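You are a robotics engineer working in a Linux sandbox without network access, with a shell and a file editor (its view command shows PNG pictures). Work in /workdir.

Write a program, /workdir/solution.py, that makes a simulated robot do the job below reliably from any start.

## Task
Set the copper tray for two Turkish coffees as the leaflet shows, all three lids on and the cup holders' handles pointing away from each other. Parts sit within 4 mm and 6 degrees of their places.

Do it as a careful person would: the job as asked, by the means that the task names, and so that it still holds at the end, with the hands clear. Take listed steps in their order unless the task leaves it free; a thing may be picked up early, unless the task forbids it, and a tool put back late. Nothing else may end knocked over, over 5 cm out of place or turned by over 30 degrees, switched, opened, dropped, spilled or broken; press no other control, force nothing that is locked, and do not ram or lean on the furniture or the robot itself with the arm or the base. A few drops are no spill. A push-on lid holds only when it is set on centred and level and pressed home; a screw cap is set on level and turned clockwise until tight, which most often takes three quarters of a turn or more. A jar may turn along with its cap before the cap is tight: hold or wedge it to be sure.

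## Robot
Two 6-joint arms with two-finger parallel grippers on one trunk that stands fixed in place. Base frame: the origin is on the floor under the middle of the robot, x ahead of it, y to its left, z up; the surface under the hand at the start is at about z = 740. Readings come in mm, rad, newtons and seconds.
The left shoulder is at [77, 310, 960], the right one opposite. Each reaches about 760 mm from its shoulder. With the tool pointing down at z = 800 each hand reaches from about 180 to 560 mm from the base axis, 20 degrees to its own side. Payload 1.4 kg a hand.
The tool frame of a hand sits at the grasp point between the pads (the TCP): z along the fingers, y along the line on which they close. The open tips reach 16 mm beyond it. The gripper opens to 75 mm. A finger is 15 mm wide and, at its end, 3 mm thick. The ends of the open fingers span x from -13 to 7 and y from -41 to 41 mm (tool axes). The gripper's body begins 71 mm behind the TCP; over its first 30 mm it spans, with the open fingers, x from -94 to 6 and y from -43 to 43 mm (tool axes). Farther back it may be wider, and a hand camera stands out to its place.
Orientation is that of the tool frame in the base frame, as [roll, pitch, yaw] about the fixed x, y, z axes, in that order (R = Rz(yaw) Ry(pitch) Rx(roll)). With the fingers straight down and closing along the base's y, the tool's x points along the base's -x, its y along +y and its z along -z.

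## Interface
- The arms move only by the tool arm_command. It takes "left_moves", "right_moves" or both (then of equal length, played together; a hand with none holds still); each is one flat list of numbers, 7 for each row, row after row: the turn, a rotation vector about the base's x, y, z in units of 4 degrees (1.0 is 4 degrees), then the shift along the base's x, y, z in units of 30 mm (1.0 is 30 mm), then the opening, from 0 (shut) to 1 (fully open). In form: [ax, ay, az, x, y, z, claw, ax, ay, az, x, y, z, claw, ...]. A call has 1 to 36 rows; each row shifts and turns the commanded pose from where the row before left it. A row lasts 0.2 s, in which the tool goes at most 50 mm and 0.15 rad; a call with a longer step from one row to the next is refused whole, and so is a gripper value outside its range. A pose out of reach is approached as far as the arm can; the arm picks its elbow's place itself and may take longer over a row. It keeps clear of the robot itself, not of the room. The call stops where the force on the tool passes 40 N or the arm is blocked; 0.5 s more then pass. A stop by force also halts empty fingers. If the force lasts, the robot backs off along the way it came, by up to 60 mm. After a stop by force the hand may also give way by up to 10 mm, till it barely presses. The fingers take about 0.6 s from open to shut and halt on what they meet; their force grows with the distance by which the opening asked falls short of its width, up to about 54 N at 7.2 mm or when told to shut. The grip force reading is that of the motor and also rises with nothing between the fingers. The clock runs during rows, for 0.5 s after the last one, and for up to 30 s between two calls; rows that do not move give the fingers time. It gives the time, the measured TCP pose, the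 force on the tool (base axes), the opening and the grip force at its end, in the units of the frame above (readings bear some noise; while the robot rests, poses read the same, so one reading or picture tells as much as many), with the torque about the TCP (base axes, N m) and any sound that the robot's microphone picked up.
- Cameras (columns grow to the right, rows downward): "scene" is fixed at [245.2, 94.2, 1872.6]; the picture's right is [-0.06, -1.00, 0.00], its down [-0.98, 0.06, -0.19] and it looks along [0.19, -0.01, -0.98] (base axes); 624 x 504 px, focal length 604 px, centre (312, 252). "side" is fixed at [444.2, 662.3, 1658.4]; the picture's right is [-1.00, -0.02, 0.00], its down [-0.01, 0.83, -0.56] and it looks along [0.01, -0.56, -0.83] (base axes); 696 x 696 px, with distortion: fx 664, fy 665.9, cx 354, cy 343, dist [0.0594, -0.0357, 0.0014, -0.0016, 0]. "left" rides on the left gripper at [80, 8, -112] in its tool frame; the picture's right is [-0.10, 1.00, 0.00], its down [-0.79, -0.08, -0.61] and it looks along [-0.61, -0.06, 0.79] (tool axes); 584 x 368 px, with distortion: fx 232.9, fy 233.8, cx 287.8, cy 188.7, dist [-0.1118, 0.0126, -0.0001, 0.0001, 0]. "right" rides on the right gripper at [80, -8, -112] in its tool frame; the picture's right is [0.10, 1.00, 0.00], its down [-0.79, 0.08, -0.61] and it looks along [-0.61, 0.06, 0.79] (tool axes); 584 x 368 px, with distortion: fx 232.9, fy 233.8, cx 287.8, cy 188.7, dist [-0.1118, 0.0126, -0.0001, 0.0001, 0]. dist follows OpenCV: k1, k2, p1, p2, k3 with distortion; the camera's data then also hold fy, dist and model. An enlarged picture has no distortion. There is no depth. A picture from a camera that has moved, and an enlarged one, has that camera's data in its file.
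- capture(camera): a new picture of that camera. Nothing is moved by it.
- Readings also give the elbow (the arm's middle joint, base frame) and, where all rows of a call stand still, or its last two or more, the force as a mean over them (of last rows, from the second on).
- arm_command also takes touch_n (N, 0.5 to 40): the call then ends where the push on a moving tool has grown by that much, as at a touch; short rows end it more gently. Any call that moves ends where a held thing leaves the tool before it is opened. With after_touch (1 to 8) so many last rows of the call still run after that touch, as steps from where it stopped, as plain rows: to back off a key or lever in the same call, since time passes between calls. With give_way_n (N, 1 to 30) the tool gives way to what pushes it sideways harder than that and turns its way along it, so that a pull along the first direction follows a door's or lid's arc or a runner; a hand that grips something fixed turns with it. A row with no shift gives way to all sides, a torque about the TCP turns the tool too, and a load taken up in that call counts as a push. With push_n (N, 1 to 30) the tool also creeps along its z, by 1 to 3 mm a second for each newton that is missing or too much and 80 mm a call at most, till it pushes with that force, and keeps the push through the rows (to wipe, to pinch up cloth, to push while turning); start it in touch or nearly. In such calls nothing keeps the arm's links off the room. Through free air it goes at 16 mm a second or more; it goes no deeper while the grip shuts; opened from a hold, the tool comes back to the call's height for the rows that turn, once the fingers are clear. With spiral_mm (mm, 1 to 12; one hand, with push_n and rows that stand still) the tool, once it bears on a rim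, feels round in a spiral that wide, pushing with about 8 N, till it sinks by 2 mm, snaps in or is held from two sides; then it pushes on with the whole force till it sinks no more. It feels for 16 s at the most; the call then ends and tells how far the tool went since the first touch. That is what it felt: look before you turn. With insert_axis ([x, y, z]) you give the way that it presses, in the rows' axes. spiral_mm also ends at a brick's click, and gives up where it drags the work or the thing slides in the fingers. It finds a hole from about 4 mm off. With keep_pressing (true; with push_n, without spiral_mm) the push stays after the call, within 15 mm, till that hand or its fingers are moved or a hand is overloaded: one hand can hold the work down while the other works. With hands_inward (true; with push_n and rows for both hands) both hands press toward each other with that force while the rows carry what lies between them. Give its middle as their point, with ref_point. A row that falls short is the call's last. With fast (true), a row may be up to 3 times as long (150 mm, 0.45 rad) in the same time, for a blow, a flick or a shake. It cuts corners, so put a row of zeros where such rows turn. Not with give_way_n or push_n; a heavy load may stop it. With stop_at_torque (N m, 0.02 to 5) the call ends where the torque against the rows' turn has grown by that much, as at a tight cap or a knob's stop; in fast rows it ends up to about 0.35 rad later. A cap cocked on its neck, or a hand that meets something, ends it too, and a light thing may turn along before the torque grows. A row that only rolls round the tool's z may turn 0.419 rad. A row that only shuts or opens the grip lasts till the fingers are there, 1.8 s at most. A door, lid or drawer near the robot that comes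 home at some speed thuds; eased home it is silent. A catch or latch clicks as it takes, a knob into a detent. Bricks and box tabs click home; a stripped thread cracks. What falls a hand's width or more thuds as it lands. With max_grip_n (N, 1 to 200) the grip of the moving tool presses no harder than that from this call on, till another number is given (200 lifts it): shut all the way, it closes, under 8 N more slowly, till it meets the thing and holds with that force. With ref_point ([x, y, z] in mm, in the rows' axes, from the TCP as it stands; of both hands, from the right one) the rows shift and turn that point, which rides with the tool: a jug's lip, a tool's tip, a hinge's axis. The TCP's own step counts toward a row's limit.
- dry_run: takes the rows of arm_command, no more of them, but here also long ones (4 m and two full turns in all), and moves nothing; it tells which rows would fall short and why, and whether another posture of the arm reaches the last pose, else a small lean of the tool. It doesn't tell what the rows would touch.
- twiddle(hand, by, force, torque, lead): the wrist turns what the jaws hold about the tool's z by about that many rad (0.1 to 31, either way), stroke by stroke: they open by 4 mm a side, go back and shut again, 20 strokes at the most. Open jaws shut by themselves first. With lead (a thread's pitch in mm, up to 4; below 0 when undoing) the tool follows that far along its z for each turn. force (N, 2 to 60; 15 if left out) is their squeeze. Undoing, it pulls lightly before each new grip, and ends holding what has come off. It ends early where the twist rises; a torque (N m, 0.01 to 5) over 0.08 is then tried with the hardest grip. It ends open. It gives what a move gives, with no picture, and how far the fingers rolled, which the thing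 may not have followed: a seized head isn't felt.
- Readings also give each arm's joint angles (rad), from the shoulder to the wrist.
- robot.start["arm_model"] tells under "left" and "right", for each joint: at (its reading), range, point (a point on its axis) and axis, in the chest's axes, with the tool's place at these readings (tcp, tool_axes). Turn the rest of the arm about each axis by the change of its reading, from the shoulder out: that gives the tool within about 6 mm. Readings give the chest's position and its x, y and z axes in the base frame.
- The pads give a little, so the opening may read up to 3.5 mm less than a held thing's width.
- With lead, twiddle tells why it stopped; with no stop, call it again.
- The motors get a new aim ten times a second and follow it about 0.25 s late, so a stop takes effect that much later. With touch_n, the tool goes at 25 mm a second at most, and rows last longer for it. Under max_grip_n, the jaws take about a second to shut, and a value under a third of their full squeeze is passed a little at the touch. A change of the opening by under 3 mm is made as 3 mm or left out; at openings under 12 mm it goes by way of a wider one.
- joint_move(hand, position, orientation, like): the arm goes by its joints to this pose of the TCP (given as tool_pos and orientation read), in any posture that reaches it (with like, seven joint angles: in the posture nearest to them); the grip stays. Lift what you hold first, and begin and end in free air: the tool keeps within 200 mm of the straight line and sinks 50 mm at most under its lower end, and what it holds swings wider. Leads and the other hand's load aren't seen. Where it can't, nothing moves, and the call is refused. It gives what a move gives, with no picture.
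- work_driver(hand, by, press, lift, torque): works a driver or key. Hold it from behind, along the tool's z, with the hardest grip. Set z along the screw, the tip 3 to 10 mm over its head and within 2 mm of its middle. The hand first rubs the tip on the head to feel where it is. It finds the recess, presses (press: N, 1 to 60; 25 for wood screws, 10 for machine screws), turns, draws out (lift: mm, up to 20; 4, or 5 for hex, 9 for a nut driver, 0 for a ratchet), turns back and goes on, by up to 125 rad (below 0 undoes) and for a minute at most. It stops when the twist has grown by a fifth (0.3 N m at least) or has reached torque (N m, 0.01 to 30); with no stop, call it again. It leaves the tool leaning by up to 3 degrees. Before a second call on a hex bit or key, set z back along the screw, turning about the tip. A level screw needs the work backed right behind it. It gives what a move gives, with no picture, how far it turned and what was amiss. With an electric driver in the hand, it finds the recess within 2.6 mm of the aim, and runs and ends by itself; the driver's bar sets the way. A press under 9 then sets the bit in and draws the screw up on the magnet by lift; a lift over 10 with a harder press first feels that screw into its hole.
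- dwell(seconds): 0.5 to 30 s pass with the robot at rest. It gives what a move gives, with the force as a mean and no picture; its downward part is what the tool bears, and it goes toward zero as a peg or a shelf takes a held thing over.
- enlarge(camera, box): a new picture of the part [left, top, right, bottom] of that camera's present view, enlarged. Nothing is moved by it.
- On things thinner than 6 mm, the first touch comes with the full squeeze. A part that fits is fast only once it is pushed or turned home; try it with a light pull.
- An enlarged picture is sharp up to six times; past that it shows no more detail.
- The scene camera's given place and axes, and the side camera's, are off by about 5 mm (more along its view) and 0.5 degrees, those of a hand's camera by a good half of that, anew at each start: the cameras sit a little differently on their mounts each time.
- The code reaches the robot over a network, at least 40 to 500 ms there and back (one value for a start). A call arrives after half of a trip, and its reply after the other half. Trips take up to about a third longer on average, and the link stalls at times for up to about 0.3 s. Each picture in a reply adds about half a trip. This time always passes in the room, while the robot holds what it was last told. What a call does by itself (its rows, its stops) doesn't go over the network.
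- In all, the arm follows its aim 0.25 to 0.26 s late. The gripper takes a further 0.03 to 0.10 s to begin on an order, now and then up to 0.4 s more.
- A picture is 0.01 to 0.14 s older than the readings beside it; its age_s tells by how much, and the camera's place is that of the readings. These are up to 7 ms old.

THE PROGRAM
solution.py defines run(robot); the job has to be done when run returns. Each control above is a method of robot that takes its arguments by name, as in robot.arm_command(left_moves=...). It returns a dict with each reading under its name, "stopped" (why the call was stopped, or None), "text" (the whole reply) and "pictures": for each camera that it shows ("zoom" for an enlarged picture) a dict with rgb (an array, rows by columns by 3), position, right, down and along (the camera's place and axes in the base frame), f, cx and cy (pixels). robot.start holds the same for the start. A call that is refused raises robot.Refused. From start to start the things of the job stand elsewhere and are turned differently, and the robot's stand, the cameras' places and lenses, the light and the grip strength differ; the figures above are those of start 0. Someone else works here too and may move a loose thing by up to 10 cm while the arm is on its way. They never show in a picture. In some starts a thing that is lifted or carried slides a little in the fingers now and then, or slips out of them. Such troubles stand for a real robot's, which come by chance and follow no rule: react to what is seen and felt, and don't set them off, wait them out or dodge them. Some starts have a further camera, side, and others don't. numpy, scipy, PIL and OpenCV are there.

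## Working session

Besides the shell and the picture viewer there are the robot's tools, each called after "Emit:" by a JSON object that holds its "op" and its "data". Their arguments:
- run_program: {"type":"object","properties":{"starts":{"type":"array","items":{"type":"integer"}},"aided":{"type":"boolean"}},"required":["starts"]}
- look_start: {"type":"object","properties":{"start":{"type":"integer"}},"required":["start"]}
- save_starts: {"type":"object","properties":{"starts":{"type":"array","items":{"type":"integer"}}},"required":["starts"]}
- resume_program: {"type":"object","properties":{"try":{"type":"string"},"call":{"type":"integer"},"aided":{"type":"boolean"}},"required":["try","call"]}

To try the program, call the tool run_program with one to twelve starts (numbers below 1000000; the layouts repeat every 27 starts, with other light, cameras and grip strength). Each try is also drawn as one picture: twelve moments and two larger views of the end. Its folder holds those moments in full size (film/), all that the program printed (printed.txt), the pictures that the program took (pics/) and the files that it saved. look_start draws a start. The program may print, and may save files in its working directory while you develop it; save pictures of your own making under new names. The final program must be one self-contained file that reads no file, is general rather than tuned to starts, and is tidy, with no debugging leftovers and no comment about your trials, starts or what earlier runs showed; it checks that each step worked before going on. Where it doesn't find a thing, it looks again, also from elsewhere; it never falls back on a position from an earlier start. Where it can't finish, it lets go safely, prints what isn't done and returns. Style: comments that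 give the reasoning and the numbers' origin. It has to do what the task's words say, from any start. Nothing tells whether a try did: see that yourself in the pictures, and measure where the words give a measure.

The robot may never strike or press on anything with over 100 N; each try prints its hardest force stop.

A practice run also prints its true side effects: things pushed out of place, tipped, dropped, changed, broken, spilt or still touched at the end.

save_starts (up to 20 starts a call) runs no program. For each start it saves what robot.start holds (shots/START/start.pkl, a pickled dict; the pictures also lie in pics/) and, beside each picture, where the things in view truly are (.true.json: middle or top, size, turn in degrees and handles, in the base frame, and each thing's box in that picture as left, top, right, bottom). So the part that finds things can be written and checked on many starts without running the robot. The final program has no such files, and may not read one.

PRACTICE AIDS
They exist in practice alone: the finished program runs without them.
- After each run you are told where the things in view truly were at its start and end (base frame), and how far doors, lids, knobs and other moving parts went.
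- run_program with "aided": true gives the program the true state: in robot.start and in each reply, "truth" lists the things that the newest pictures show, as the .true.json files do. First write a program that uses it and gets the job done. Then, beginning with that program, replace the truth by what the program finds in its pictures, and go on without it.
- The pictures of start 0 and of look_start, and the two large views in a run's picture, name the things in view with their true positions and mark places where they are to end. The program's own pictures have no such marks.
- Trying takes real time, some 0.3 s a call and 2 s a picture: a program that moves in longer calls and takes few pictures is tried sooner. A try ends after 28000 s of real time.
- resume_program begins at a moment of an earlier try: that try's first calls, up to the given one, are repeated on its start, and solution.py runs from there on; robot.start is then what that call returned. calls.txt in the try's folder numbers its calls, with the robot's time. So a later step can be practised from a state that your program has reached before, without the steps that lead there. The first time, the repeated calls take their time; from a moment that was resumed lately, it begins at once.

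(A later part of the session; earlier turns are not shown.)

```bash
cd /workdir && cat parts/p4* parts/p5*
```

```text
# ------------------------------------------------------------------ the map of the table

PARTS = {BOWL: 1, BOWL_LID: 1, GLASS: 2, SAUCER: 2, HOLDER: 2, CUP: 2, CUP_LID: 2}     # from the leaflet
FOUND = 0.45         # a part in plain view scores 0.5 to 0.95, its outline on a bare place under 0.35


class Ground:
    """Heights of all that isn't a part, in cells of 4 mm: the table, the boards, the cloth,
    the leaflet and the robot's own bench."""

    cell, corner, shape = 4.0, np.array([60.0, -800.0]), (235, 400)

    def __init__(self, view):
        self.x, self.y = (np.indices(self.shape) + 0.5) * self.cell + self.corner[:, None, None]
        points = np.c_[self.x.ravel(), self.y.ravel(), np.full(self.x.size, TABLE + BOARD / 2)]
        uv = view.project(points)[0].reshape(*self.shape, 2)
        shown = view.shows(points, 3).reshape(self.shape)
        data = view.sample(cv2.blur(view.data, (5, 5)), uv)
        # Hues count from the wood's, which fills most of the middle of the table.
        middle = shown & (self.x > 200) & (self.x < 700) & (np.abs(self.y) < 500)
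        green = np.where(shown, np.percentile(data[middle, 1], 55) - data[..., 1], 0)
        # The boards are 0.5 greener than it, the cloth about 1; it may go on outside the picture.
        cloth = cv2.morphologyEx(np.uint8(green > 0.76), cv2.MORPH_OPEN, np.ones((7, 7)))
        cloth = cv2.morphologyEx(cloth, cv2.MORPH_CLOSE, np.ones((7, 7)))
        cloth |= cv2.dilate(cloth, np.ones((21, 21))) & np.uint8(~shown)
        self.heights = np.full(self.shape, TABLE, np.float32)
        teal = np.where(shown & (cloth == 0), np.clip(green / 0.2 - 1.8, -1, 1), 0).astype(np.float32)
        for _ in range(2):
            board = self.find_board(teal)
            self.heights[board] = TABLE + BOARD
            teal[board] = -1
        # The heap of cloth is up to 100 mm high and falls off toward its border.
        inside = cv2.distanceTransform(cv2.dilate(cloth, np.ones((3, 3))), cv2.DIST_L2, 3) * self.cell
        self.heights = np.maximum(self.heights, TABLE + np.minimum(2.5 * inside, 100))
        self.heights = np.maximum(self.heights, TABLE + self.find_leaflet(view, uv, shown & (cloth == 0)))
        self.heights[self.x < 168] = 880                  # the bench that the arms stand on
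        self.levels = np.arange(TABLE + 2, 1040, self.cell)
        self.aside = np.array([cv2.distanceTransform(np.uint8(self.heights < z), cv2.DIST_L2, 3).clip(0, 99)
                               for z in self.levels]) * self.cell - self.cell / 2
        step = cv2.morphologyEx(self.heights.astype(np.float32), cv2.MORPH_GRADIENT, np.ones((2, 2)))
        self.level_for = cv2.distanceTransform(np.uint8(step < 1), cv2.DIST_L2, 3) * self.cell

    def find_board(self, teal):
        """The cells of the rectangle of 220 by 290 mm that holds the most teal and has the least round it."""
        best, area = 0.25, np.zeros(self.shape, bool)
        u, v = (np.indices((101, 101)) - 50) * self.cell
        for yaw in np.radians(np.arange(0, 180, 1.5)):
            def beyond(u, v):
                return np.maximum(np.abs(u * math.cos(yaw) + v * math.sin(yaw)) - 145,
                                  np.abs(v * math.cos(yaw) - u * math.sin(yaw)) - 110)
            d = beyond(u, v)
            kernel = np.clip(-d / 3, -1, 1) * (d < 12) * np.where(d < -12, 0.2, 1)
            scores = cv2.filter2D(teal, -1, np.float32(kernel / np.abs(kernel).sum()), borderType=cv2.BORDER_CONSTANT)
            at = np.unravel_index(scores.argmax(), self.shape)
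            if scores[at] > best:
                best, area = scores[at], beyond(self.x - self.x[at], self.y - self.y[at]) < 0
        return area

    def find_leaflet(self, view, uv, shown):
        """Heights of the leaflet: the one large patch of fine print.  It leans back by 37 degrees
        from its lower edge, which lies up to 40 mm before the print."""
        strokes = cv2.morphologyEx(np.ascontiguousarray(view.data[..., 0]), cv2.MORPH_BLACKHAT, np.ones((7, 7)))
        strokes = view.sample(cv2.dilate(np.float32(strokes > 0.2), np.ones((5, 5))), uv)
        behind = shown & (self.x > 600) & (cv2.dilate(self.heights, np.ones((9, 9))) < TABLE + 1)
        dense = cv2.morphologyEx(np.uint8(cv2.blur(strokes * behind, (21, 21)) > 0.15), cv2.MORPH_CLOSE, np.ones((9, 1)))
        count, labels, stats, _ = cv2.connectedComponentsWithStats(cv2.morphologyEx(dense, cv2.MORPH_OPEN, np.ones((9, 31))))
        if count < 2:
            return 0
        patch = labels == 1 + stats[1:, cv2.CC_STAT_AREA].argmax()
        front = np.percentile(self.x[patch], 2)
        sides = self.y[patch & (self.x < front + 100)]
        across = (self.y > sides.min() - 25) & (self.y < sides.max() + 25)
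        return np.clip((self.x - front + 25) / math.tan(math.radians(37)), 0, 280) * across

    def index(self, points):
        cells = ((np.asarray(points)[..., :2] - self.corner) / self.cell).astype(np.intp)
        return np.clip(cells[..., 0], 0, self.shape[0] - 1), np.clip(cells[..., 1], 0, self.shape[1] - 1)

    def distance(self, points):
        i, j = self.index(points)
        level = np.clip((points[..., 2] - TABLE) / self.cell, 0, len(self.levels) - 1).astype(np.intp)
        above = points[..., 2] - self.heights[i, j]
        return np.where(above < 0, above, np.minimum(above, self.aside[level, i, j]))

    def support(self, point, radius):
        """The height that a foot of this radius stands on, and whether that is sure to be level."""
        at = self.index(point)
        if self.level_for[at] > radius + 6 and self.heights[at] < TABLE + BOARD + 1:
            return float(self.heights[at]), True
        return TABLE + BOARD / 2, False


def find_tray(view, like=None):
    """The tray in the scene picture.  Its rim gives the place.  The rings tell which way round it
    is; if they are covered, it is taken to lie about like before."""
    top = view.facing(np.array([480.0, 50.0, TABLE + 8]), 480, 0.5, along=-UP)
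    finder, guesses = Finder(top), []
    for yaw in np.radians(np.arange(0, 180, 3)):
        rows = Thing(TRAY, Pose([480, 50, TABLE], about_z(yaw))).edges(top.pose.p, 2.5)
        score, shift = finder.best(rows[rows[:, 9] == PLAIN], 95)[0]
        guesses.append((score, yaw, top.ray_to(top.size / 2 + shift, TABLE + 8)))
    trays = []
    for _, yaw, point in sorted(guesses, key=lambda g: -g[0])[:3]:
        for flip in (0, math.pi):
            if like is None or math.cos(yaw + flip - like.pose.yaw) >= 0:
                tray = Thing(TRAY, Pose([*point[:2], TABLE], about_z(yaw + flip)))
                fit([view], [tray], [loose(tray, 8, 0.1, 0.05, 4)], [8, 5, 3, 2])
                trays.append(tray)
    return max(trays, key=lambda tray: tray.score + tray.gold)


def turn_to_handle(views, holder, screens):
    """Turns a holder about its axis till the handle lies on the picture's."""
    start, scores = holder.pose, []
    angles = np.radians(np.arange(0, 360, 5))
    for angle in angles:
        holder.pose = start * Pose(R=about_z(angle))
        rows = holder.edges(views[0].pose.p, 3.0, screens, handle_only=True)
        rows = rows[views[0].shows(rows[:, :3], 3)]
        _, offset, strength, _ = views[0].measure(rows, 3.0) if len(rows) else (0, np.zeros((0, 1)), 0, 0)
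        scores.append((strength * np.exp(-0.5 * (offset / 1.5) ** 2)).max(axis=1).sum() / (len(rows) + 6))
    holder.pose = start * Pose(R=about_z(angles[np.argmax(scores)]))


def attitudes(shape, upright):
    """(azimuth, tilt) to look for: standing, also on a board's edge; or every other way to rest."""
    if upright:
        return [(0.0, 0.0)] + [(a, math.radians(18)) for a in np.arange(6) * math.pi / 3]
    return [(a, tilt) for tilt in {round(t * 5) / 5 for t in shape.rests if t > 0.5}
            for a in (np.arange(24) * math.pi / 12 if tilt < 3 else [0.0])]


def guesses(view, point, reach, shapes, upright, count=1):
    """The best places of the shapes' outlines within reach of a point, as (score, part)."""
    finder, found = Finder(view.facing(point, reach + 54, 1.0)), []
    for shape in shapes:
        for azimuth, tilt in attitudes(shape, upright):
            part = Thing(shape, shape.resting(point, TABLE + BOARD / 2, azimuth, tilt))
            height = part.middle[2]
            part.pose = part.pose.shifted(point - part.middle)
            for score, shift in finder.best(part.edges(view.pose.p, 5.0, with_handle=False), 54, count):
                middle = finder.view.ray_to(finder.view.size / 2 + shift, height)
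                found.append((score, Thing(shape, part.pose.shifted(middle - point))))
    return sorted(found, key=lambda guess: -guess[0])


def seek(view, part, screens, tool=None):
    """Looks for a part within 20 mm of where it should show, and tells whether it fits clearly better
    elsewhere.  One that a tool holds may also have swung about the line between the pads."""
    start, before, finder = part.pose, part.score, Finder(view.facing(part.middle, 80, 1.0))
    found = []
    for angle in np.radians([0, -12, 12, -25, 25] if tool else [0]):
        part.pose = start.turned(turn(angle * tool.R[:, 1]), tool.p) if tool else start
        shift = finder.best(part.edges(view.pose.p, 4.0, screens), 60)[0][1]
        shift = finder.view.pose.R[:, :2] @ shift
        ray, held_by = unit(part.middle - view.pose.p), tool.R[:, 1] if tool else UP
        if abs(ray @ held_by) > 0.3:               # it stays between the pads, or on what it stands on
            shift -= ray * (shift @ held_by) / (ray @ held_by)
        part.pose = part.pose.shifted(shift)
        fit([view], [part], [loose(part, 4, 4, 7, 7) if tool or not part.flat else loose(part, 4, 0.1, 0.1, 10)],
            [5, 3, 2, 1.5], screens)
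        found.append((part.score, part.pose))
    score, pose = max(found, key=lambda f: f[0])
    part.score, part.pose = (score, pose) if score > before + 0.08 else (before, start)
    return part.pose is pose


def turn_onto(eye, view, things, screens, astray):
    """Turns a hand's camera till its picture, which may be astray mm off, roughly agrees with the map."""
    rows = np.vstack([thing.edges(view.pose.p, 4.0, screens) for thing in things])
    rows = rows[view.shows(rows[:, :3], 10)]
    if len(rows):
        finder = Finder(view.facing(rows[:, :3].mean(axis=0), 210 + astray, 1.0))
        (_, shift), roll = max(((finder.best(rows, 210, 1, roll)[0], roll)
                                for roll in np.radians(np.arange(-(astray // 7), astray // 7 + 1))),
                               key=lambda found: found[0][0])
        angle = finder.view.pose.R @ [*(shift[::-1] * [1, -1] / finder.view.f), -roll]
        eye.apply(np.r_[np.cross(angle, eye.pivot - view.pose.p), angle])


class Table:
    """Where the tray and the parts are believed to be."""

    def __init__(self, ground, tray, parts=()):
        self.ground, self.tray, self.parts = ground, tray, list(parts)

    def without(self, parts):
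        return Table(self.ground, self.tray, [part for part in self.parts if part not in parts])

    @property
    def things(self):
        return [self.tray] + self.parts

    def missing(self):
        return [shape for shape, count in PARTS.items() if sum(p.shape is shape for p in self.parts) < count]

    def on_tray(self, point, margin=0.0):
        return bool(np.all(np.abs(self.tray.pose.into(point)[:2]) < TRAY.half + margin))

    def support(self, part):
        point, radius = (part.pose.p, part.shape.foot) if part.tilt < 35 else (part.middle, part.shape.bound)
        if self.on_tray(point, radius):
            return TABLE + TRAY.floor + 1, False
        return self.ground.support(point, radius)

    def clearance(self, balls, radii, skip=()):
        """The least gap between anything on the table and each set of balls (..., n, 3)."""
        gaps = self.ground.distance(balls)
        low, high = balls.reshape(-1, 3).min(axis=0), balls.reshape(-1, 3).max(axis=0)
        for thing in self.things:
            middle, reach = thing.middle, thing.shape.bound + 70
            if thing not in skip and np.all((middle > low - reach) & (middle < high + reach)):
                near = np.sum((balls - middle) ** 2, axis=-1) < reach ** 2
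                gaps[near] = np.minimum(gaps[near], thing.shape.distance(thing.pose.into(balls[near])))
        return (gaps - radii).min(axis=-1)

    def rest(self, view, part, screens):
        """Fits a part that rests on something.  A far camera can't tell its height, so the part is
        slid along the line of sight till it touches what the map has under it.  Gives its merit."""
        for reaches in ([5, 3], [2.5, 1.5]):
            height, level = self.support(part)
            part.flat = level and part.tilt < 8
            ray = part.middle - view.pose.p
            part.pose = part.pose.shifted(ray * (height + part.shape.drop(part.pose.R) - part.pose.p[2]) / ray[2])
            if part.flat:
                part.pose = part.pose.turned(swing(part.pose.axis, UP), part.middle)
                part.pose.p[2] = height
            freedom = loose(part, 5, 0.2, 0.2) if part.flat else loose(part, 5, 1.5, 10)
            fit([view], [part], [freedom], reaches, screens, with_handle=False)
        if part.shape is HOLDER and part.score > 0.35:
            turn_to_handle([view], part, screens)
        fit([view], [part], [loose(part, 2, 0.2, 0.2 if part.flat else 4, 4)], [1.5, 1], screens, step=2.0)
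        # On a level place a part hardly ever stands aslant.
        return part.score + 0.5 * part.gold - 0.12 * (level and 8 < part.tilt < 35)

    def search(self, view, closer, upright, screens=()):
        """Looks for the missing parts in a picture, patch by patch.  closer(point) gives an enlarged
        picture of a likely spot; the spot goes to the shape that fits it best."""
        found, spots = [], []
        # Within 3.5 degrees of a patch's middle a part looks much the same.
        half = 0.06 * (view.pose.p[2] - TABLE) + 12
        for x in np.arange(200 + half, 860 + half, 2 * half):
            for y in np.arange(-640 + half, 720 + half, 2 * half):
                point = np.array([x, y, TABLE + 30])
                if view.shows(point + half * np.array([[1, 1, 0], [1, -1, 0], [-1, 1, 0], [-1, -1, 0]]), 8).any():
                    found += guesses(view, point, 1.25 * half, self.missing(), upright, 2)
        for score, guess in sorted(found, key=lambda g: -g[0]):
            if score < 0.25 or len(spots) > 24 or not self.missing():
                break
            if (guess.shape in self.missing() and view.shows(guess.middle, 10)[0]
                    and self.ground.distance(guess.middle) > -25 and not self.taken(guess, view)
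                    and all(np.linalg.norm(guess.middle - spot) > 20 for spot in spots)):
                spots.append(guess.middle)
                self.identify(closer(guess.middle), guess.middle, upright, self.parts + list(screens))

    def identify(self, view, point, upright, screens):
        """Adds the part that shows near the point, if it is one that is missing."""
        found = guesses(view, point, 20, PARTS, True) + ([] if upright else guesses(view, point, 20, self.missing(), False))
        tried = {}
        for score, part in sorted(found, key=lambda g: -g[0] - 0.05 * (g[1].tilt < 1)):
            rivals = sum(t.shape is part.shape and t.lying == part.lying for t in tried)
            if rivals < 3 and score > 0.6 * found[0][0]:
                tried[part] = self.rest(view, part, screens)
        part = max(tried, key=tried.get, default=None)
        if part and min(part.score, part.gold) > FOUND and part.shape in self.missing() and not self.taken(part, view):
            self.parts.append(part)

    def taken(self, part, view):
        """Whether a known part, or one of the tray's gold rings, shows where this one is guessed."""
        if any(np.linalg.norm(p.middle - part.middle) < 0.6 * (p.shape.radius + part.shape.radius) for p in self.parts):
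            return True
        rows, eye = part.edges(view.pose.p, 5.0), self.tray.pose.into(view.pose.p)
        rays = self.tray.pose.into(rows[rows[:, 9] != PLAIN, :3]) - eye
        on_floor = (eye + rays * (TRAY.ring_z - eye[2]) / rays[:, 2:])[:, :2]
        return any(np.sum(np.abs(np.linalg.norm(on_floor - (x, y), axis=1) - r) < 3) > 0.38 * len(rays)
                   for x, y, r in TRAY.rings.values())


# ------------------------------------------------------------------ moving an arm

class Trouble(Exception):
    """A step didn't work.  The table is then looked over anew, and the step is tried again."""


OPEN = 75.0
# Friction holds each joint till its command leads by this much (rad), as small steps show.
LEAD = np.array([0.004, 0.0135, 0.010, 0.007, 0.008, 0.006])
# What no offset explains of the tool's true place; it is new after 150 mm of travel.
WANDER = spread_of(1.5, 1.5, 0.35, 0.35)


class Arm:
    """An arm, with a running estimate (a Kalman filter) of where its tool truly is.  The state
    is the six joints' offsets, a shift against the map, and a small rest that wanders."""

    def __init__(self, robot, side):
        self.robot, self.side, self.name = robot, side, 'left' if side > 0 else 'right'
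        self.state = np.zeros(15)
        self.forget()
        self.held, self.grip = None, None            # the held part, and its pose in the tool's frame
        self.source = None                           # the pose that it was taken from
        self.busy_with = None                        # the shape of the part that the fingers are near
        self.read = self.aim = self.reading(robot.start)
        self.note(robot.start)
        self.mount = self.read.inverse() * View(robot.start['pictures'][self.name]).pose
        self.opening, self.parked, self.calibrated = OPEN, False, False
        self.heading, self.sag = np.zeros(6), np.zeros(6)      # each joint's last way, and its steady miss

    def forget(self):
        self.doubt = block_diag(np.eye(6) * math.radians(2) ** 2, np.diag([8.0, 8.0, 3.0]) ** 2, WANDER)
        self.aligned = False

    def reading(self, reply):
        return Pose(reply[self.name + '_tool_pos'],
                    Rotation.from_euler('xyz', reply[self.name + '_orientation']).as_matrix())

    def note(self, reply):
        before, self.read, self.gap = self.read, self.reading(reply), reply[self.name + '_finger_gap']
        self.q = joints_for(self.read.p, self.read.R, self.side)[0]
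        way = np.linalg.norm(self.read.p - before.p) + 150 * np.linalg.norm(turn_of(self.read.R @ before.R.T))
        kept = np.r_[np.ones(9), np.full(6, math.exp(-way / 150))]
        self.state *= kept
        self.doubt *= np.outer(kept, kept)
        self.doubt[9:, 9:] += (1 - kept[-1] ** 2 + 0.1 * min(way, 1)) * WANDER      # with the gears' play
        self.update()

    def tool_at(self, q):
        pose = chain(q + self.state[:6], self.side)[0]
        return Pose(pose.p + self.state[6:9] + self.state[9:12], turn(self.state[12:]) @ pose.R)

    def joints(self, p, R):
        """The readings at which the tool is truly at these poses, and their slack."""
        return joints_for(p - self.state[6:9] - self.state[9:12], turn(-self.state[12:]) @ R,
                          self.side, self.state[:6])

    def update(self):
        self.tool = self.tool_at(self.q)
        if self.held:
            self.held.pose = self.tool * self.grip

    def jacobian(self):
        """How the tool shifts and turns with each number of the state."""
        pose, points, axes = chain(self.q + self.state[:6], self.side)
        return np.c_[np.c_[np.cross(axes, pose.p - points), axes].T, np.eye(6)[:, :3], np.eye(6)]

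    def freedom(self, members):
        J = self.jacobian()
        return Freedom(members, self.tool.p, J @ self.doubt @ J.T)

    def learn(self, freedom):
        """Takes over what a fit has found out about the tool's place."""
        gain = self.doubt @ self.jacobian().T @ np.linalg.inv(freedom.covariance)
        self.state += gain @ freedom.moved
        self.doubt -= gain @ (freedom.covariance - freedom.left_over) @ gain.T
        # The joints act on the tool not quite linearly; the rest takes up the difference.
        tool, found = self.tool_at(self.q), freedom.members[0].pose
        self.state[9:] += np.r_[found.p - tool.p, turn_of(found.R @ tool.R.T)]
        self.update()

    def play(self, aims, **options):
        """Commands these poses, one row each."""
        rows, self.parked = [], False
        for aim in aims:
            shift, angle = aim.p - self.aim.p, turn_of(aim.R @ self.aim.R.T)
            n = 1 + int(max(np.linalg.norm(shift) / 49, np.linalg.norm(angle) / 0.148))    # a row's limits
            rows += [[*np.degrees(angle) / 4 / n, *shift / 30 / n, self.opening / OPEN]] * n
            self.aim = aim
        for first in range(0, len(rows), 36):
            moves = {self.name + '_moves': np.ravel(rows[first:first + 36]).tolist()}
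            reply = self.robot.arm_command(**moves, **options)
            self.note(reply)
            if reply['stopped'] or 'out of reach' in reply['text']:      # either drops the rows that are left
                self.aim, self.heading = self.read, np.zeros(6)
                raise Trouble(f"the {self.name} arm was stopped: {reply['stopped'] or 'out of reach'}")
        if np.linalg.norm(self.read.p - self.aim.p) > 45 or np.linalg.norm(turn_of(self.read.R @ self.aim.R.T)) > 0.2:
            self.aim, self.heading = self.read, np.zeros(6)
            raise Trouble(f'the {self.name} arm does not follow')

    def aim_for(self, q):
        return chain(np.clip(q, LOW + 0.02, HIGH - 0.02), self.side)[0]

    def follow(self, path, learn=True):
        """Goes through joint readings, one row each; every joint is led by its friction."""
        aims, last = [], self.q
        for q in path:
            self.heading = np.clip(self.heading + (q - last) / 0.0015, -1, 1)
            aims.append(self.aim_for(q + self.sag + self.heading * LEAD))
            last = q
        self.play(aims + aims[-1:])
        if learn:
            self.sag = np.clip(self.sag + 0.5 * (last - self.q), -0.04, 0.04)

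    def line(self, goal, speed, learn=True):
        """Takes the tool straight to a true pose."""
        self.follow(self.readings_for(eased([self.tool, goal], speed)), learn)

    def readings_for(self, poses):
        q = self.joints(np.array([pose.p for pose in poses]), np.array([pose.R for pose in poses]))[0]
        return np.clip(q, LOW + 0.01, HIGH - 0.01)

    def trim(self, point, shift, angle):
        """Shifts a point that rides with the tool by a few mm, level.  Shoulder and elbow stay: they
        stick and then jump by 3 mm.  A single step swings on, so 0.6 of the lead is enough."""
        shift, angle = (v * min(1, most / (np.linalg.norm(v) + 1e-9)) for v, most in ((shift[:2], 6), (angle, 0.06)))
        J = self.jacobian()[:, :6]
        J[:3] += np.cross(J[3:].T, point - self.tool.p).T
        weights, free = np.array([1, 1, 0.1, 20, 20, 20]), [0, 3, 4, 5]
        J = J * weights[:, None]
        step = np.zeros(6)
        step[free] = np.linalg.lstsq(J[:, free], np.r_[shift, 0, angle] * weights, rcond=None)[0]
        worth = np.abs(step) * np.linalg.norm(J, axis=0) > 0.3
        self.heading = np.where(worth, np.sign(step), self.heading)
        q = np.where(worth, self.q + step + self.sag + 0.6 * self.heading * LEAD,
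                     joints_for(self.aim.p, self.aim.R, self.side)[0])
        wanted = self.q + step
        self.play([self.aim_for(q)] * 2)
        self.sag += 0.4 * worth * (wanted - self.q)      # a joint that sticks gets more the next time

    def fingers(self, opening, **options):
        self.opening = min(opening, OPEN)
        self.play([self.aim] * 2, **options)

    def calibrate(self):
        """The camera sits up to 13 mm off its stated place.  The open fingers show where."""
        picture = self.robot.enlarge(camera=self.name, box=[197, 110, 387, 230])['pictures']['zoom']
        view, hand, found = View(picture), Thing(HandShape(self.gap), Pose()), []
        for along in (-5, 0, 5, 10):
            for aside in (-3, 3):
                view.pose = self.mount.shifted(along * self.mount.axis + [0, aside, 0])
                fit([view], [hand], [Freedom([view], view.pose.p, spread_of(6, 6, 0.3, 0.3))],
                    [6, 3, 1.5, 0.8, 0.6], step=1.5)
                found.append((hand.score, view.pose))
        score, mount = max(found, key=lambda f: f[0])
        if score > 0.6:
            self.mount = mount
        return score > 0.6

    def views(self, point, half):
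        """An enlarged picture round the point and a wide one, from where the camera truly is."""
        wide = View(self.robot.capture(camera=self.name)['pictures'][self.name], self.tool * self.mount)
        return [enlarged(self.robot, self.name, wide, point, half), wide]


def eased(poses, speed):
    """Poses for rows along a chain of poses that gather speed and lose it again.  speed is
    in mm a row; a turn counts by the way of a point 250 mm from its axis."""
    steps = [max(np.linalg.norm(b.p - a.p), 250 * np.linalg.norm(turn_of(b.R @ a.R.T)), 1e-6)
             for a, b in zip(poses, poses[1:])]
    way = np.r_[0, np.cumsum(steps)]
    n = 1 + int(way[-1] / speed + min(2, way[-1] / 10))
    pace = np.minimum(np.minimum(np.arange(1, n + 1), np.arange(n, 0, -1)), 3)
    rows = []
    for at in np.interp(np.cumsum(pace) / pace.sum() * way[-1], way, np.arange(len(way))):
        k = min(int(at), len(steps) - 1)
        a, b = poses[k:k + 2]
        rows.append(Pose(a.p + (at - k) * (b.p - a.p), turn((at - k) * turn_of(b.R @ a.R.T)) @ a.R))
    return rows
```

```bash
cd /workdir && cat parts/p6*
```

```text
# ------------------------------------------------------------------ choosing grasps and ways

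class Hold:
    """How a part is held: at a point of its frame, where it is so wide, and with that point so far
    along the tool's z.  The fingers open by room to each side.  Till it is down to entry mm over
    its seat, the part is still free to move sideways."""

    def __init__(self, point, width, along, room, entry=7.0, taper=0.0):
        self.point, self.width, self.along = np.array(point, float), width, along
        self.entry, self.taper = entry, taper
        self.opening = min(OPEN, width + 2 * room)
        self.narrow = min(self.opening, max(18.0, width + 1.2 * room))       # where there is little room

    def fits(self, gap):
        """Whether fingers shut to this gap have the part between them.  The pads give by up to 3.5 mm."""
        return max(self.width - self.taper - 4.5, 1.2) < gap < self.width + 3


HOLDS = {
    # Vessels are held by the rim.  Only 19 mm of a cup stand out of its holder.
    BOWL: Hold([0, 0, 43], 59.7, 2, 9), GLASS: Hold([0, 0, 70], 45.6, -4, 10, taper=7),
    HOLDER: Hold([0, 0, 41], 54.0, 2, 9), CUP: Hold([0, 0, 44], 50.6, 3, 10, entry=19),
    # Lids are held by the knob.
    BOWL_LID: Hold([0, 0, 46], 11.4, 6, 12), CUP_LID: Hold([0, 0, 35], 11.4, 6, 12),
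    # A saucer is wider than the hand opens, so its edge is pinched from above and below, 11 mm deep.
    SAUCER: Hold([0, 45.6, 14.5], 2.6, HandShape.tip - 11, 7.7)}
WALL = math.radians(22)      # the slope of a saucer's wall
HOVER = 55.0                 # the first look at a part is from this far
RELAY = 8.0                  # the cost of setting a part down on the way


class Stance:
    """How a grip stands to a resting part: turned about the part's axis.  The hand can't lie as
    flat as a saucer's wall, so there it is steeper by a slant, and the pinch tips the saucer by as
    much.  open places the grip while the fingers are open, shut places the part while it is held."""

    def __init__(self, azimuth, slant=0.0):
        self.slant = slant
        self.open = self.shut = Pose(R=about_z(azimuth))
        if slant:                      # the lower fingertip has to clear the ground, so it stays 3.5 mm off the rim
            hold, tip = HOLDS[SAUCER], turn([slant, 0, 0])
            aside = (hold.opening / 2 - 3.5) * np.array([0, -math.sin(WALL), math.cos(WALL)])
            self.open = self.open * Pose(aside).turned(tip, hold.point)
            self.shut = self.shut * Pose().turned(tip, np.array([0, -SAUCER.foot, 0]))


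TURNS = [Stance(a) for a in np.radians(np.arange(0, 360, 5))]
SLANTS = [Stance(a, s) for a in np.radians(np.arange(0, 360, 10)) for s in np.radians([8, 15, 22, 29])]


def stances_of(shape):
    return SLANTS if shape is SAUCER else TURNS


def opening_for(shape, pose):
    """Beside a lying part, a leaning hand's lower finger is soon down on the table."""
    return HOLDS[shape].opening if pose.axis[2] > 0.7 else HOLDS[shape].width + 8


def grips_of(shape, upright):
    """Poses of the tool in the part's frame, with the hand leaning by various angles.  The tips
    reach only 6 mm past the axis of a lying part."""
    hold = HOLDS[shape]
    along = hold.along if upright else HandShape.tip - 6
    if shape is SAUCER:                # either finger may be the upper one
        return [Pose(hold.point - R @ [0.5, 0, hold.along], R)
                for tilt in np.radians([-30, -15, 0, 15, 30]) for flip in (0, math.pi)
                for R in [turn([WALL - math.pi / 2, 0, 0]) @ lean(0, tilt) @ about_z(flip)]]
    grips = []
    for tilt in np.radians(np.arange(-60, 61, 7.5) if upright else np.arange(-160, 161, 10)):
        # From the side a glass is held lower; one that lies far off may be in reach only at its foot.
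        lowers = [0] if shape is not GLASS else [18 * abs(math.sin(tilt))] if abs(tilt) < 1.6 else [18, 56]
        grips += [Pose(hold.point - lower * UP - lean(0, tilt) @ [-1, 0, along], lean(0, tilt)) for lower in lowers]
    return grips


def away(shape, R):
    """The way in which the empty hand comes to a part and leaves it: half up and half along the
    fingers; from under a saucer's rim only along the fingers."""
    up = UP - R[..., 2:, 1] * R[..., 1]            # as far as that isn't toward a finger
    return unit(up * (shape is not SAUCER) - R[..., 2])


def grasp_costs(table, arm, part, pose, grips, opening, stances):
    """How awkward it is to hold the part at that pose, for each grip and each stance.  Infinite
    where the arm doesn't reach or the hand would touch something."""
    frames = [pose * stance.open for stance in stances]
    axes = np.array([frame.R for frame in frames])
    R = axes @ np.array([grip.R for grip in grips])[:, None]
    p = np.einsum('sij,gj->gsi', axes, np.array([grip.p for grip in grips])) + [frame.p for frame in frames]
    ways = np.stack([p + d * away(part.shape, R) for d in (0, 12, 30, HOVER)] + [p + d * UP for d in (15, 35)])
    slack = arm.joints(ways, np.broadcast_to(R, (len(ways), *R.shape)))[1].min(axis=0)
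    balls = HandShape(opening).balls(arm.mount.p)
    gap = np.where((slack > 0.04) & (R[..., 2, 2] < -0.3), np.inf, -1.0)
    if part.shape is HOLDER:           # the pads shut at least 30 degrees away from the handle
        gap[np.abs(R[..., 1] @ pose.R[:, 0]) > 0.88] = -1

    def narrow(way, rows, room):
        good = gap > 1
        if good.any():
            centres = way[good, None] + rows[:, :3] @ R[good].transpose(0, 2, 1)
            gap[good] = np.minimum(gap[good], room(centres, rows[:, 3]))
    # The hand's body keeps off the part itself.  At a saucer or a lying part the tips may all but touch the ground.
    narrow(p, balls[balls[:, 2] < -25], lambda c, r: 8 + (part.shape.distance(pose.into(c), False) - r).min(axis=1))
    for way in ways[:2] if part.shape is HOLDER else []:
        narrow(way, balls[balls[:, 2] > -35], lambda c, r: handle_distance(pose.into(c)).min(axis=1) - 3)
    tips = (balls[:, 2] > -5) & (part.shape is SAUCER or pose.axis[2] < 0.7)
    if tips.any():
        narrow(p, balls[tips], lambda c, r: (table.clearance(c, r, [part]) + 2) ** 3 / 2 + 1)
    for way in ways:
        narrow(way, balls[~tips], lambda c, r: table.clearance(c, r, [part]))
    tilt, slant = np.arccos(np.clip(-R[..., 2, 2], -1, 1)), np.array([stance.slant for stance in stances])
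    cost = ((tilt / 0.75) ** 2 + (slant / 0.35) ** 2 + (np.maximum(0.3 - slack, 0) / 0.18) ** 2
            + (np.maximum(14 - gap, 0) / 7) ** 2 + (np.maximum(5 - gap, 0) / 2) ** 2)
    return np.where(gap > 1, cost, np.inf)


def free_spots(table, part):
    """Level places near the robot with room for the part and the fingers, well apart."""
    x, y = np.mgrid[240:580:20, -380:381:20].reshape(2, -1)
    points = np.c_[x, y, np.full(len(x), TABLE)].astype(float)
    room = np.full(len(points), 110.0)
    for other in table.parts:
        if other is not part:
            room = np.minimum(room, np.linalg.norm((points - other.middle)[:, :2], axis=1) - other.shape.bound)
    spots = []
    for k in np.argsort(-room + 0.2 * np.abs(x - 340), kind='stable'):
        point, radius = points[k], part.shape.bound
        point[2], level = table.ground.support(point, radius)
        if (level and room[k] > radius + 20 and not table.on_tray(point, radius + 10) and len(spots) < 9
                and all(np.linalg.norm(point - spot) > 100 for spot in spots)):
            spots.append(point)
    return spots


def relay_poses(table, part):
    """Ways to set the part down on the table: standing, or lying as it does, turned any way."""
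    poses = []
    for spot in free_spots(table, part):
        poses.append(Pose(spot))
        if part.lying:
            for stance in TURNS[::9]:
                pose = Pose(R=stance.open.R @ part.pose.R)
                poses.append(pose.shifted([*(spot - pose.out(part.shape.middle))[:2], spot[2] + part.shape.drop(pose.R)]))
    return poses


class Move:
    """One carrying of a part: the arm, its grip and stance, and a place on the table (None for the seat)."""

    def __init__(self, cost, part, arm, grip, stance, relay):
        self.cost, self.part, self.arm, self.grip, self.stance, self.relay = cost, part, arm, grip, stance, relay


def first_move(table, arms, part, goal, relays=True):
    """The first move of the least awkward way to bring a part to the goal, or just out of the way
    if there is none.  A part that lies, or that no one grasp takes to its seat, is set down on the
    table once or twice on the way."""
    grips, stances, hold = grips_of(part.shape, not part.lying), stances_of(part.shape), HOLDS[part.shape]

    def costs(pose, opening):
        return np.array([grasp_costs(table, arm, part, pose, grips, opening, stances) for arm in arms])

    def kept(cost):
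        """A round part may be let go in any stance; a holder keeps the one it is taken with."""
        return cost if part.shape is HOLDER else cost.min(axis=-1, keepdims=True)

    def move(total, relay):
        a, g, s = np.unravel_index(total.argmin(), total.shape)
        return Move(total.min(), part, arms[a], grips[g], stances[s], relay)
    take = costs(part.pose, opening_for(part.shape, part.pose))
    put = kept(costs(goal, hold.narrow) if goal else take + np.inf)
    best = move(take + put, None)
    if best.cost < RELAY + 2 or not relays or not np.isfinite(take).any():
        return best
    poses, stops = [], []
    for pose in relay_poses(table, part):
        cost = costs(pose, opening_for(part.shape, pose))
        for t in range(0, len(TURNS), 6) if part.shape is HOLDER and pose.axis[2] > 0.99 else [0]:
            poses.append(pose * TURNS[t].open)
            stops.append(kept(np.roll(cost, -t, axis=-1)))
    if not stops:
        return best
    flat = np.array(stops).reshape(len(stops), -1)
    onward = RELAY + (flat + put.ravel()).min(axis=1) if goal else np.zeros(len(stops))
    onward = np.minimum(onward, [RELAY + ((flat + stop).min(axis=1) + onward).min() for stop in flat])
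    return min([best] + [move(take + stop + rest, pose) for pose, stop, rest in zip(poses, stops, onward)],
               key=lambda m: m.cost)


def raised(arm, pose, height):
    """The pose lifted to that height, and drawn toward the shoulder where it would be out of reach."""
    if height <= pose.p[2]:
        return pose
    inward = unit((shoulder(arm.side) - pose.p) * [1, 1, 0])
    p = np.array([*pose.p[:2], height]) + np.arange(0, 160, 10)[:, None] * inward
    slack = arm.joints(p, np.broadcast_to(pose.R, (len(p), 3, 3)))[1]
    return Pose(p[np.argmax(np.minimum(slack, 0.04))], pose.R)


def way_to(table, arm, goal):
    """Rows of joint readings from the present pose up, across and down to the goal, as low as
    leaves 20 mm of room.  The joints turn evenly on the way across, so all of it is in reach."""
    balls = HandShape(max(arm.gap, arm.opening)).balls(arm.mount.p)
    if arm.held:
        load = arm.grip.out(arm.held.shape.hull_points())
        balls = np.vstack([balls, np.c_[load, np.zeros(len(load))]])

    def room(poses):
        if table is None:
            return math.inf
        return table.clearance(np.array([pose.out(balls[:, :3]) for pose in poses]), balls[:, 3], [arm.held]).min()
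    wanted, ways = min(20, room([arm.tool, goal]) - 2), []
    # The empty hand flies higher than any loose part stands, since one may have been moved.
    lowest = max(min(arm.tool.p[2], goal.p[2]), 0 if arm.held else TABLE + 120)
    for height in np.arange(min(lowest, 1020), 1030, 15):
        first, last = raised(arm, arm.tool, height), raised(arm, goal, height)
        across = []
        for share, q in zip(np.linspace(0, 1, 24), np.linspace(*arm.readings_for([first, last]), 24)):
            pose = arm.tool_at(q)
            if arm.held:               # the load doesn't swing out of its tilt
                axis = unit(((1 - share) * first.R + share * last.R) @ arm.grip.axis)
                level = pose.turned(swing(pose.R @ arm.grip.axis, axis), pose.p)
                pose = level if axis[2] > 0.9 and arm.joints(level.p, level.R)[1] > 0 else pose
            across.append(raised(arm, pose, height))
        legs = [[arm.tool, first], across, [last, goal]]
        gap = min(room([pose for leg in legs for pose in eased(leg, 15)]) - wanted, room(across[5:-5]) - 20)
        ways.append((gap, legs))
        if gap >= 0:
            break
    legs = max(ways, key=lambda way: way[0])[1]
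    return arm.readings_for([pose for leg in legs for pose in eased(leg, 28 if arm.held else 40)])
```

```bash
cd /workdir && sed -n 1,290p parts/p7*
```

```text
# ------------------------------------------------------------------ the job

class Seat:
    """A place of the leaflet: on a ring of the tray, or on the part of another seat."""

    def __init__(self, table, shape, ring, below=None, height=TRAY.floor):
        self.table, self.shape, self.ring, self.below, self.height = table, shape, ring, below, height
        self.part = None

    @property
    def base(self):
        return self.below.part if self.below else self.table.tray

    @property
    def under(self):
        """The parts that bear this seat's, from the top down."""
        return [self.below.part] + self.below.under if self.below else []

    @property
    def centre(self):
        return self.table.tray.pose.out([*TRAY.rings[self.ring][:2], 0])

    @property
    def pose(self):
        """The holders' handles point along the tray, away from its middle."""
        p = (self.base.pose.p if self.below else self.centre) + self.height * UP
        return Pose(p, about_z(self.table.tray.pose.yaw + math.pi * (TRAY.rings[self.ring][0] < 0)))

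    def errors(self, part):
        """How far the part is from sitting here: mm aside, and degrees of its handle."""
        twist = math.degrees(wrap(part.pose.yaw - self.pose.yaw)) if part.shape is HOLDER else 0.0
        return np.linalg.norm((part.middle - self.pose.p)[:2]), abs(twist)

    def blocked_by(self, part):
        return self.shape.distance(self.pose.into(part.pose.out(part.shape.hull_points()))).min() < 3


def leaflet_steps(table):
    """The seats of the leaflet's steps 2 to 8; the tray of step 1 lies ready."""
    bowl = [Seat(table, BOWL, 'bowl')]
    saucers = [Seat(table, SAUCER, 'saucer' + end) for end in '-+']

    def onto(seats, shape, height):
        return [Seat(table, shape, seat.ring, seat, height) for seat in seats]
    holders = onto(saucers, HOLDER, 3.8)
    cups = onto(holders, CUP, 13.9)
    return [bowl, onto(bowl, BOWL_LID, 38.6), [Seat(table, GLASS, 'glass' + end) for end in '-+'],
            saucers, holders, cups, onto(cups, CUP_LID, 39.4)]


def unsure(part, level):
    """The covariance of a part that is known to about so many mm."""
    return spread_of(level, 0.01, 0.01, 1.5 * level) if part.flat else spread_of(level, level, 1.5 * level, 1.5 * level)


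GRIP_FORCE = 20.0        # ample for parts of 100 g at most, and far from what would crack porcelain
TRIES = 25               # of mishaps, after which the job is given up
MOVES = 45               # twelve are needed when nothing has to be set down on the way


class Job:
    def __init__(self, robot):
        self.robot, self.table, self.steps = robot, None, []
        self.arms = [Arm(robot, 1), Arm(robot, -1)]
        self.scene = View(robot.start['pictures']['scene'])
        self.stale = True              # the map has to be made anew before the next move
        self.mishaps = []              # those since a part was last set on its seat
        self.moves = 0

    @property
    def seats(self):
        return [seat for step in self.steps for seat in step]

    @property
    def riders(self):
        return [seat.part for seat in self.seats if seat.part]

    @property
    def loose_parts(self):
        return [part for part in self.table.parts if part not in self.riders]

    # -------------------------------------------------------------- going about

    def travel(self, arm, goal):
        for other in self.arms:
            if other is not arm:
                self.park(other)
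        arm.follow(way_to(self.table, arm, goal))

    def park(self, arm):
        """Beside the table, where the arm hides nothing from the scene camera."""
        if not arm.parked:
            arm.follow(way_to(self.table, arm, Pose([150, 560 * arm.side, 1000], lean(1.2 * arm.side, 0))))
            arm.parked = True

    # -------------------------------------------------------------- looking from above

    def survey(self):
        """Finds the tray and all the parts with the scene camera, and what it misses with the hands'."""
        for arm in self.arms:
            self.park(arm)
        w, h = (self.scene.size // 3).tolist()
        view = View(stitched([self.robot.enlarge(camera='scene', box=[i * w, j * h, i * w + w, j * h + h])
                              ['pictures']['zoom'] for i in range(3) for j in range(3)]))
        first = self.table is None
        if first:
            self.table = Table(Ground(view), find_tray(view))
            self.steps = leaflet_steps(self.table)
        else:
            self.table.ground = Ground(view)
            self.follow_tray(view)
            self.check_seats()
            self.check_loose_parts()
        for upright in (True, False):
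            if self.table.missing():
                self.table.search(view, self.closer, upright)
        if first or any(seat.shape in self.table.missing() for seat in self.open_seats()):
            for arm in self.arms:
                self.scout(arm)
        self.stale = False

    def closer(self, point, half=70):
        return enlarged(self.robot, 'scene', self.scene, point, half)

    def inspect(self):
        """Checks a finished step from above, with the arms out of the way."""
        for arm in self.arms:
            self.park(arm)
        self.follow_tray(self.closer(self.table.tray.middle, 190))
        self.check_seats()

    def follow_tray(self, view):
        """Fits the tray, and looks for it anew if it has been moved.  What stands on it goes along."""
        table, tray = self.table, Thing(TRAY, self.table.tray.pose)
        for anew in (False, True):
            if anew:
                tray = find_tray(view, like=table.tray)
            screens = [Thing(part.shape, tray.pose * table.tray.pose.inverse() * part.pose) for part in self.riders]
            fit([view], [tray], [loose(tray, 3, 0.01, 0.01, 1)], [6, 4, 2.5, 1.5], screens)
            if tray.score > FOUND:
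                for part in self.riders:
                    part.pose = tray.pose * table.tray.pose.inverse() * part.pose
                table.tray.pose = tray.pose
                return
        raise Trouble('the tray is not found')

    def check_seats(self):
        """Frees the seats whose parts are off, and those that rest on them."""
        for ring in TRAY.rings:
            stack, borne = [seat for seat in self.seats if seat.ring == ring and seat.part], False
            view = stack and self.closer(stack[-1].part.middle)
            for seat in stack[::-1]:
                # What bears a well seated part is in its place, but a holder may still be turned.
                if borne and seat.shape is not HOLDER or self.sits(seat, view, borne):
                    borne = True
                else:
                    for upper in stack[stack.index(seat):]:
                        upper.part = None
                    borne = False

    def check_loose_parts(self):
        """Forgets the parts that are no longer where they were."""
        table = self.table
        for part in self.loose_parts:
            zoom = self.closer(part.middle)
            if zoom.shows(part.middle, 40)[0]:
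                if table.on_tray(part.middle):     # it may stand on another part, so its height is kept
                    fit([zoom], [part], [loose(part, 3, 0.3, 3, 5)], [5, 3, 1.5], table.parts)
                else:
                    table.rest(zoom, part, table.parts)
                if part.score < FOUND and (part.seen > 25 or not table.on_tray(part.middle)):
                    table.parts.remove(part)
            elif part.doubted:
                table.parts.remove(part)

    def sits(self, seat, view, covered):
        """Whether the view shows the seat's part well seated.  From above, only a lid tells its tilt,
        by its knob; other parts that are not down in their places show it by standing aside."""
        part, known, lid = seat.part, seat.part.pose, seat.shape.knob is not None
        spread = spread_of(0.3 if covered else 2, 0.01, 4 if lid else 0.01, 4)
        fit([view], [part], [Freedom([part], part.middle, spread)], [5, 3, 2, 1.5], self.table.parts, step=2.0)
        aside, twist = seat.errors(part)
        part.flat = part.score > 0.3 and aside < 3.8 and twist < 5 and part.tilt < 4.5
        if part.flat:
            part.pose = Pose([*part.pose.p[:2], known.p[2]], about_z(part.pose.yaw))
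        return part.flat

    # -------------------------------------------------------------- looking with a hand

    def scout(self, arm):
        """Looks for missing parts over the arm's half of the table, from the outer side inward."""
        table = self.table
        for bearing in np.radians([25, -15, -55]) * arm.side:
            if not table.missing():
                return
            self.align(arm)
            p = shoulder(arm.side) + 270 * direction(bearing, math.pi / 2)
            self.travel(arm, Pose([*p[:2], 950], lean(bearing, -0.15)))
            ahead = np.array([*p[:2], TABLE]) + 150 * direction(bearing, math.pi / 2)
            self.look(arm, ahead, {}, astray=40)
            wide = arm.views(ahead, 75)[1]
            for upright in (True, False):
                if table.missing():
                    table.search(wide, lambda point: enlarged(self.robot, arm.name, wide, point, 70), upright,
                                 [Thing(HandShape(arm.gap), arm.tool)])

    def align(self, arm):
        """Before its first grasp an arm looks at its own fingers, and at the tray from two sides."""
        if arm.aligned:
            return
        toward = self.table.tray.middle - shoulder(arm.side)
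        bearing = math.atan2(toward[1], toward[0])
        arm.opening = OPEN
        for reach, twist, tilt, height in ((340, 0.0, 0.0, 940), (430, -0.7 * arm.side, 0.3, 900)):
            p = shoulder(arm.side) + reach * direction(bearing - 0.25 * twist, math.pi / 2)
            self.travel(arm, Pose([*p[:2], height], lean(bearing + twist, tilt)))
            arm.calibrated = arm.calibrated or arm.calibrate()
            if not self.look(arm, self.table.tray.middle, {}, astray=50):
                raise Trouble("the hand's camera doesn't find the tray")
        arm.aligned = True

    def look(self, arm, point, targets, astray=0):
        """Fits all that the hand's camera sees near the point.  That tells where the tool truly is,
        how it holds its load, and where the targets are: things, each with its covariance.
        The picture may be astray mm off the map."""
        views = arm.views(point, 75)
        agreed = self.match(arm, views, point, targets, astray) or self.match(arm, views, point, targets, astray + 15)
        for thing in {*targets, arm.held} - {None, self.table.tray, *self.riders}:
            # It may have been mapped from afar, or have slid in the fingers; then one rim can pass for another.
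            held = thing is arm.held
            if thing.score < FOUND + 0.2 * held and seek(
                    views[0], thing, [Thing(HandShape(arm.gap), arm.tool)] + self.table.parts, held and arm.tool):
                if held:
                    arm.grip = arm.tool.inverse() * thing.pose
                agreed = self.match(arm, views, point, targets, 0)
        return agreed

    def match(self, arm, views, point, targets, astray):
        table, load = self.table, [arm.held] if arm.held else []
        hand = Thing(HandShape(arm.gap), arm.tool)
        arm.update()
        for view in views:
            view.pose = arm.tool * arm.mount
        near = [thing for thing in table.things if thing not in load and (
            thing in targets or max(np.linalg.norm(thing.middle - point) - 170 - 2 * astray,
                                    np.linalg.norm(thing.middle - views[0].pose.p) - 360 - astray) < thing.shape.bound)]
        group, before = [table.tray] + self.riders, {thing: thing.pose for thing in table.things}
        eye = arm.freedom([hand] + views + load)
        freedoms = [eye, Freedom(group, table.tray.middle, spread_of(1.5, 0.01, 0.01, 0.3))]
        for thing in near + load:
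            if thing in load:                      # if it slides, it slides down
                freedoms.append(Freedom(load, arm.tool.p, targets.get(thing, spread_of(0.6, 2, 2.5, 2.5))))
            elif thing in targets and thing is not table.tray:
                freedoms.append(Freedom([thing], thing.middle, targets[thing]))
            elif thing not in group:
                freedoms.append(Freedom([thing], thing.middle, unsure(thing, 2)))
        screens = [hand] + near + load
        if astray and near:
            turn_onto(eye, views[1], near, screens, astray)
        doubt = max(math.sqrt(np.trace(f.covariance[:3, :3]) / 3 + 100 ** 2 * f.covariance[3, 3] * (f is eye))
                    for f in freedoms)
        fit(views, near + load, freedoms, np.geomspace(np.clip(2.5 * doubt, 4, 10), 1.5, 5), screens)
        if load and arm.held.score > FOUND:
            arm.grip = hand.pose.inverse() * arm.held.pose
        agreed = sum((thing.score - 0.35) * thing.seen for thing in near) > -5
        for thing, pose in before.items():
            if not (agreed and (thing in targets or thing in group)):
                thing.pose = pose
        arm.update()
        if agreed:
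            arm.learn(eye)
            for thing in near:                     # each is doubted once; the scene camera has the last word
                if (thing.seen > 40 and thing.score < 0.2 and thing not in targets and not thing.doubted
                        and np.linalg.norm(thing.middle - views[0].pose.p) < 300):
                    thing.doubted = self.stale = True
        return agreed

    # -------------------------------------------------------------- choosing what to do

    def choose(self, seats):
        """The next move of a step, and its seat.  Each of two like parts goes to the seat that
        suits both best.  What is in the way is put aside first."""
        shape = seats[0].shape
        parts = [part for part in self.loose_parts if part.shape is shape]
        for seat in seats:
            for part in sorted(self.loose_parts, key=lambda part: -part.middle[2]):
                if seat.blocked_by(part):
                    if part.shape is not shape:
```

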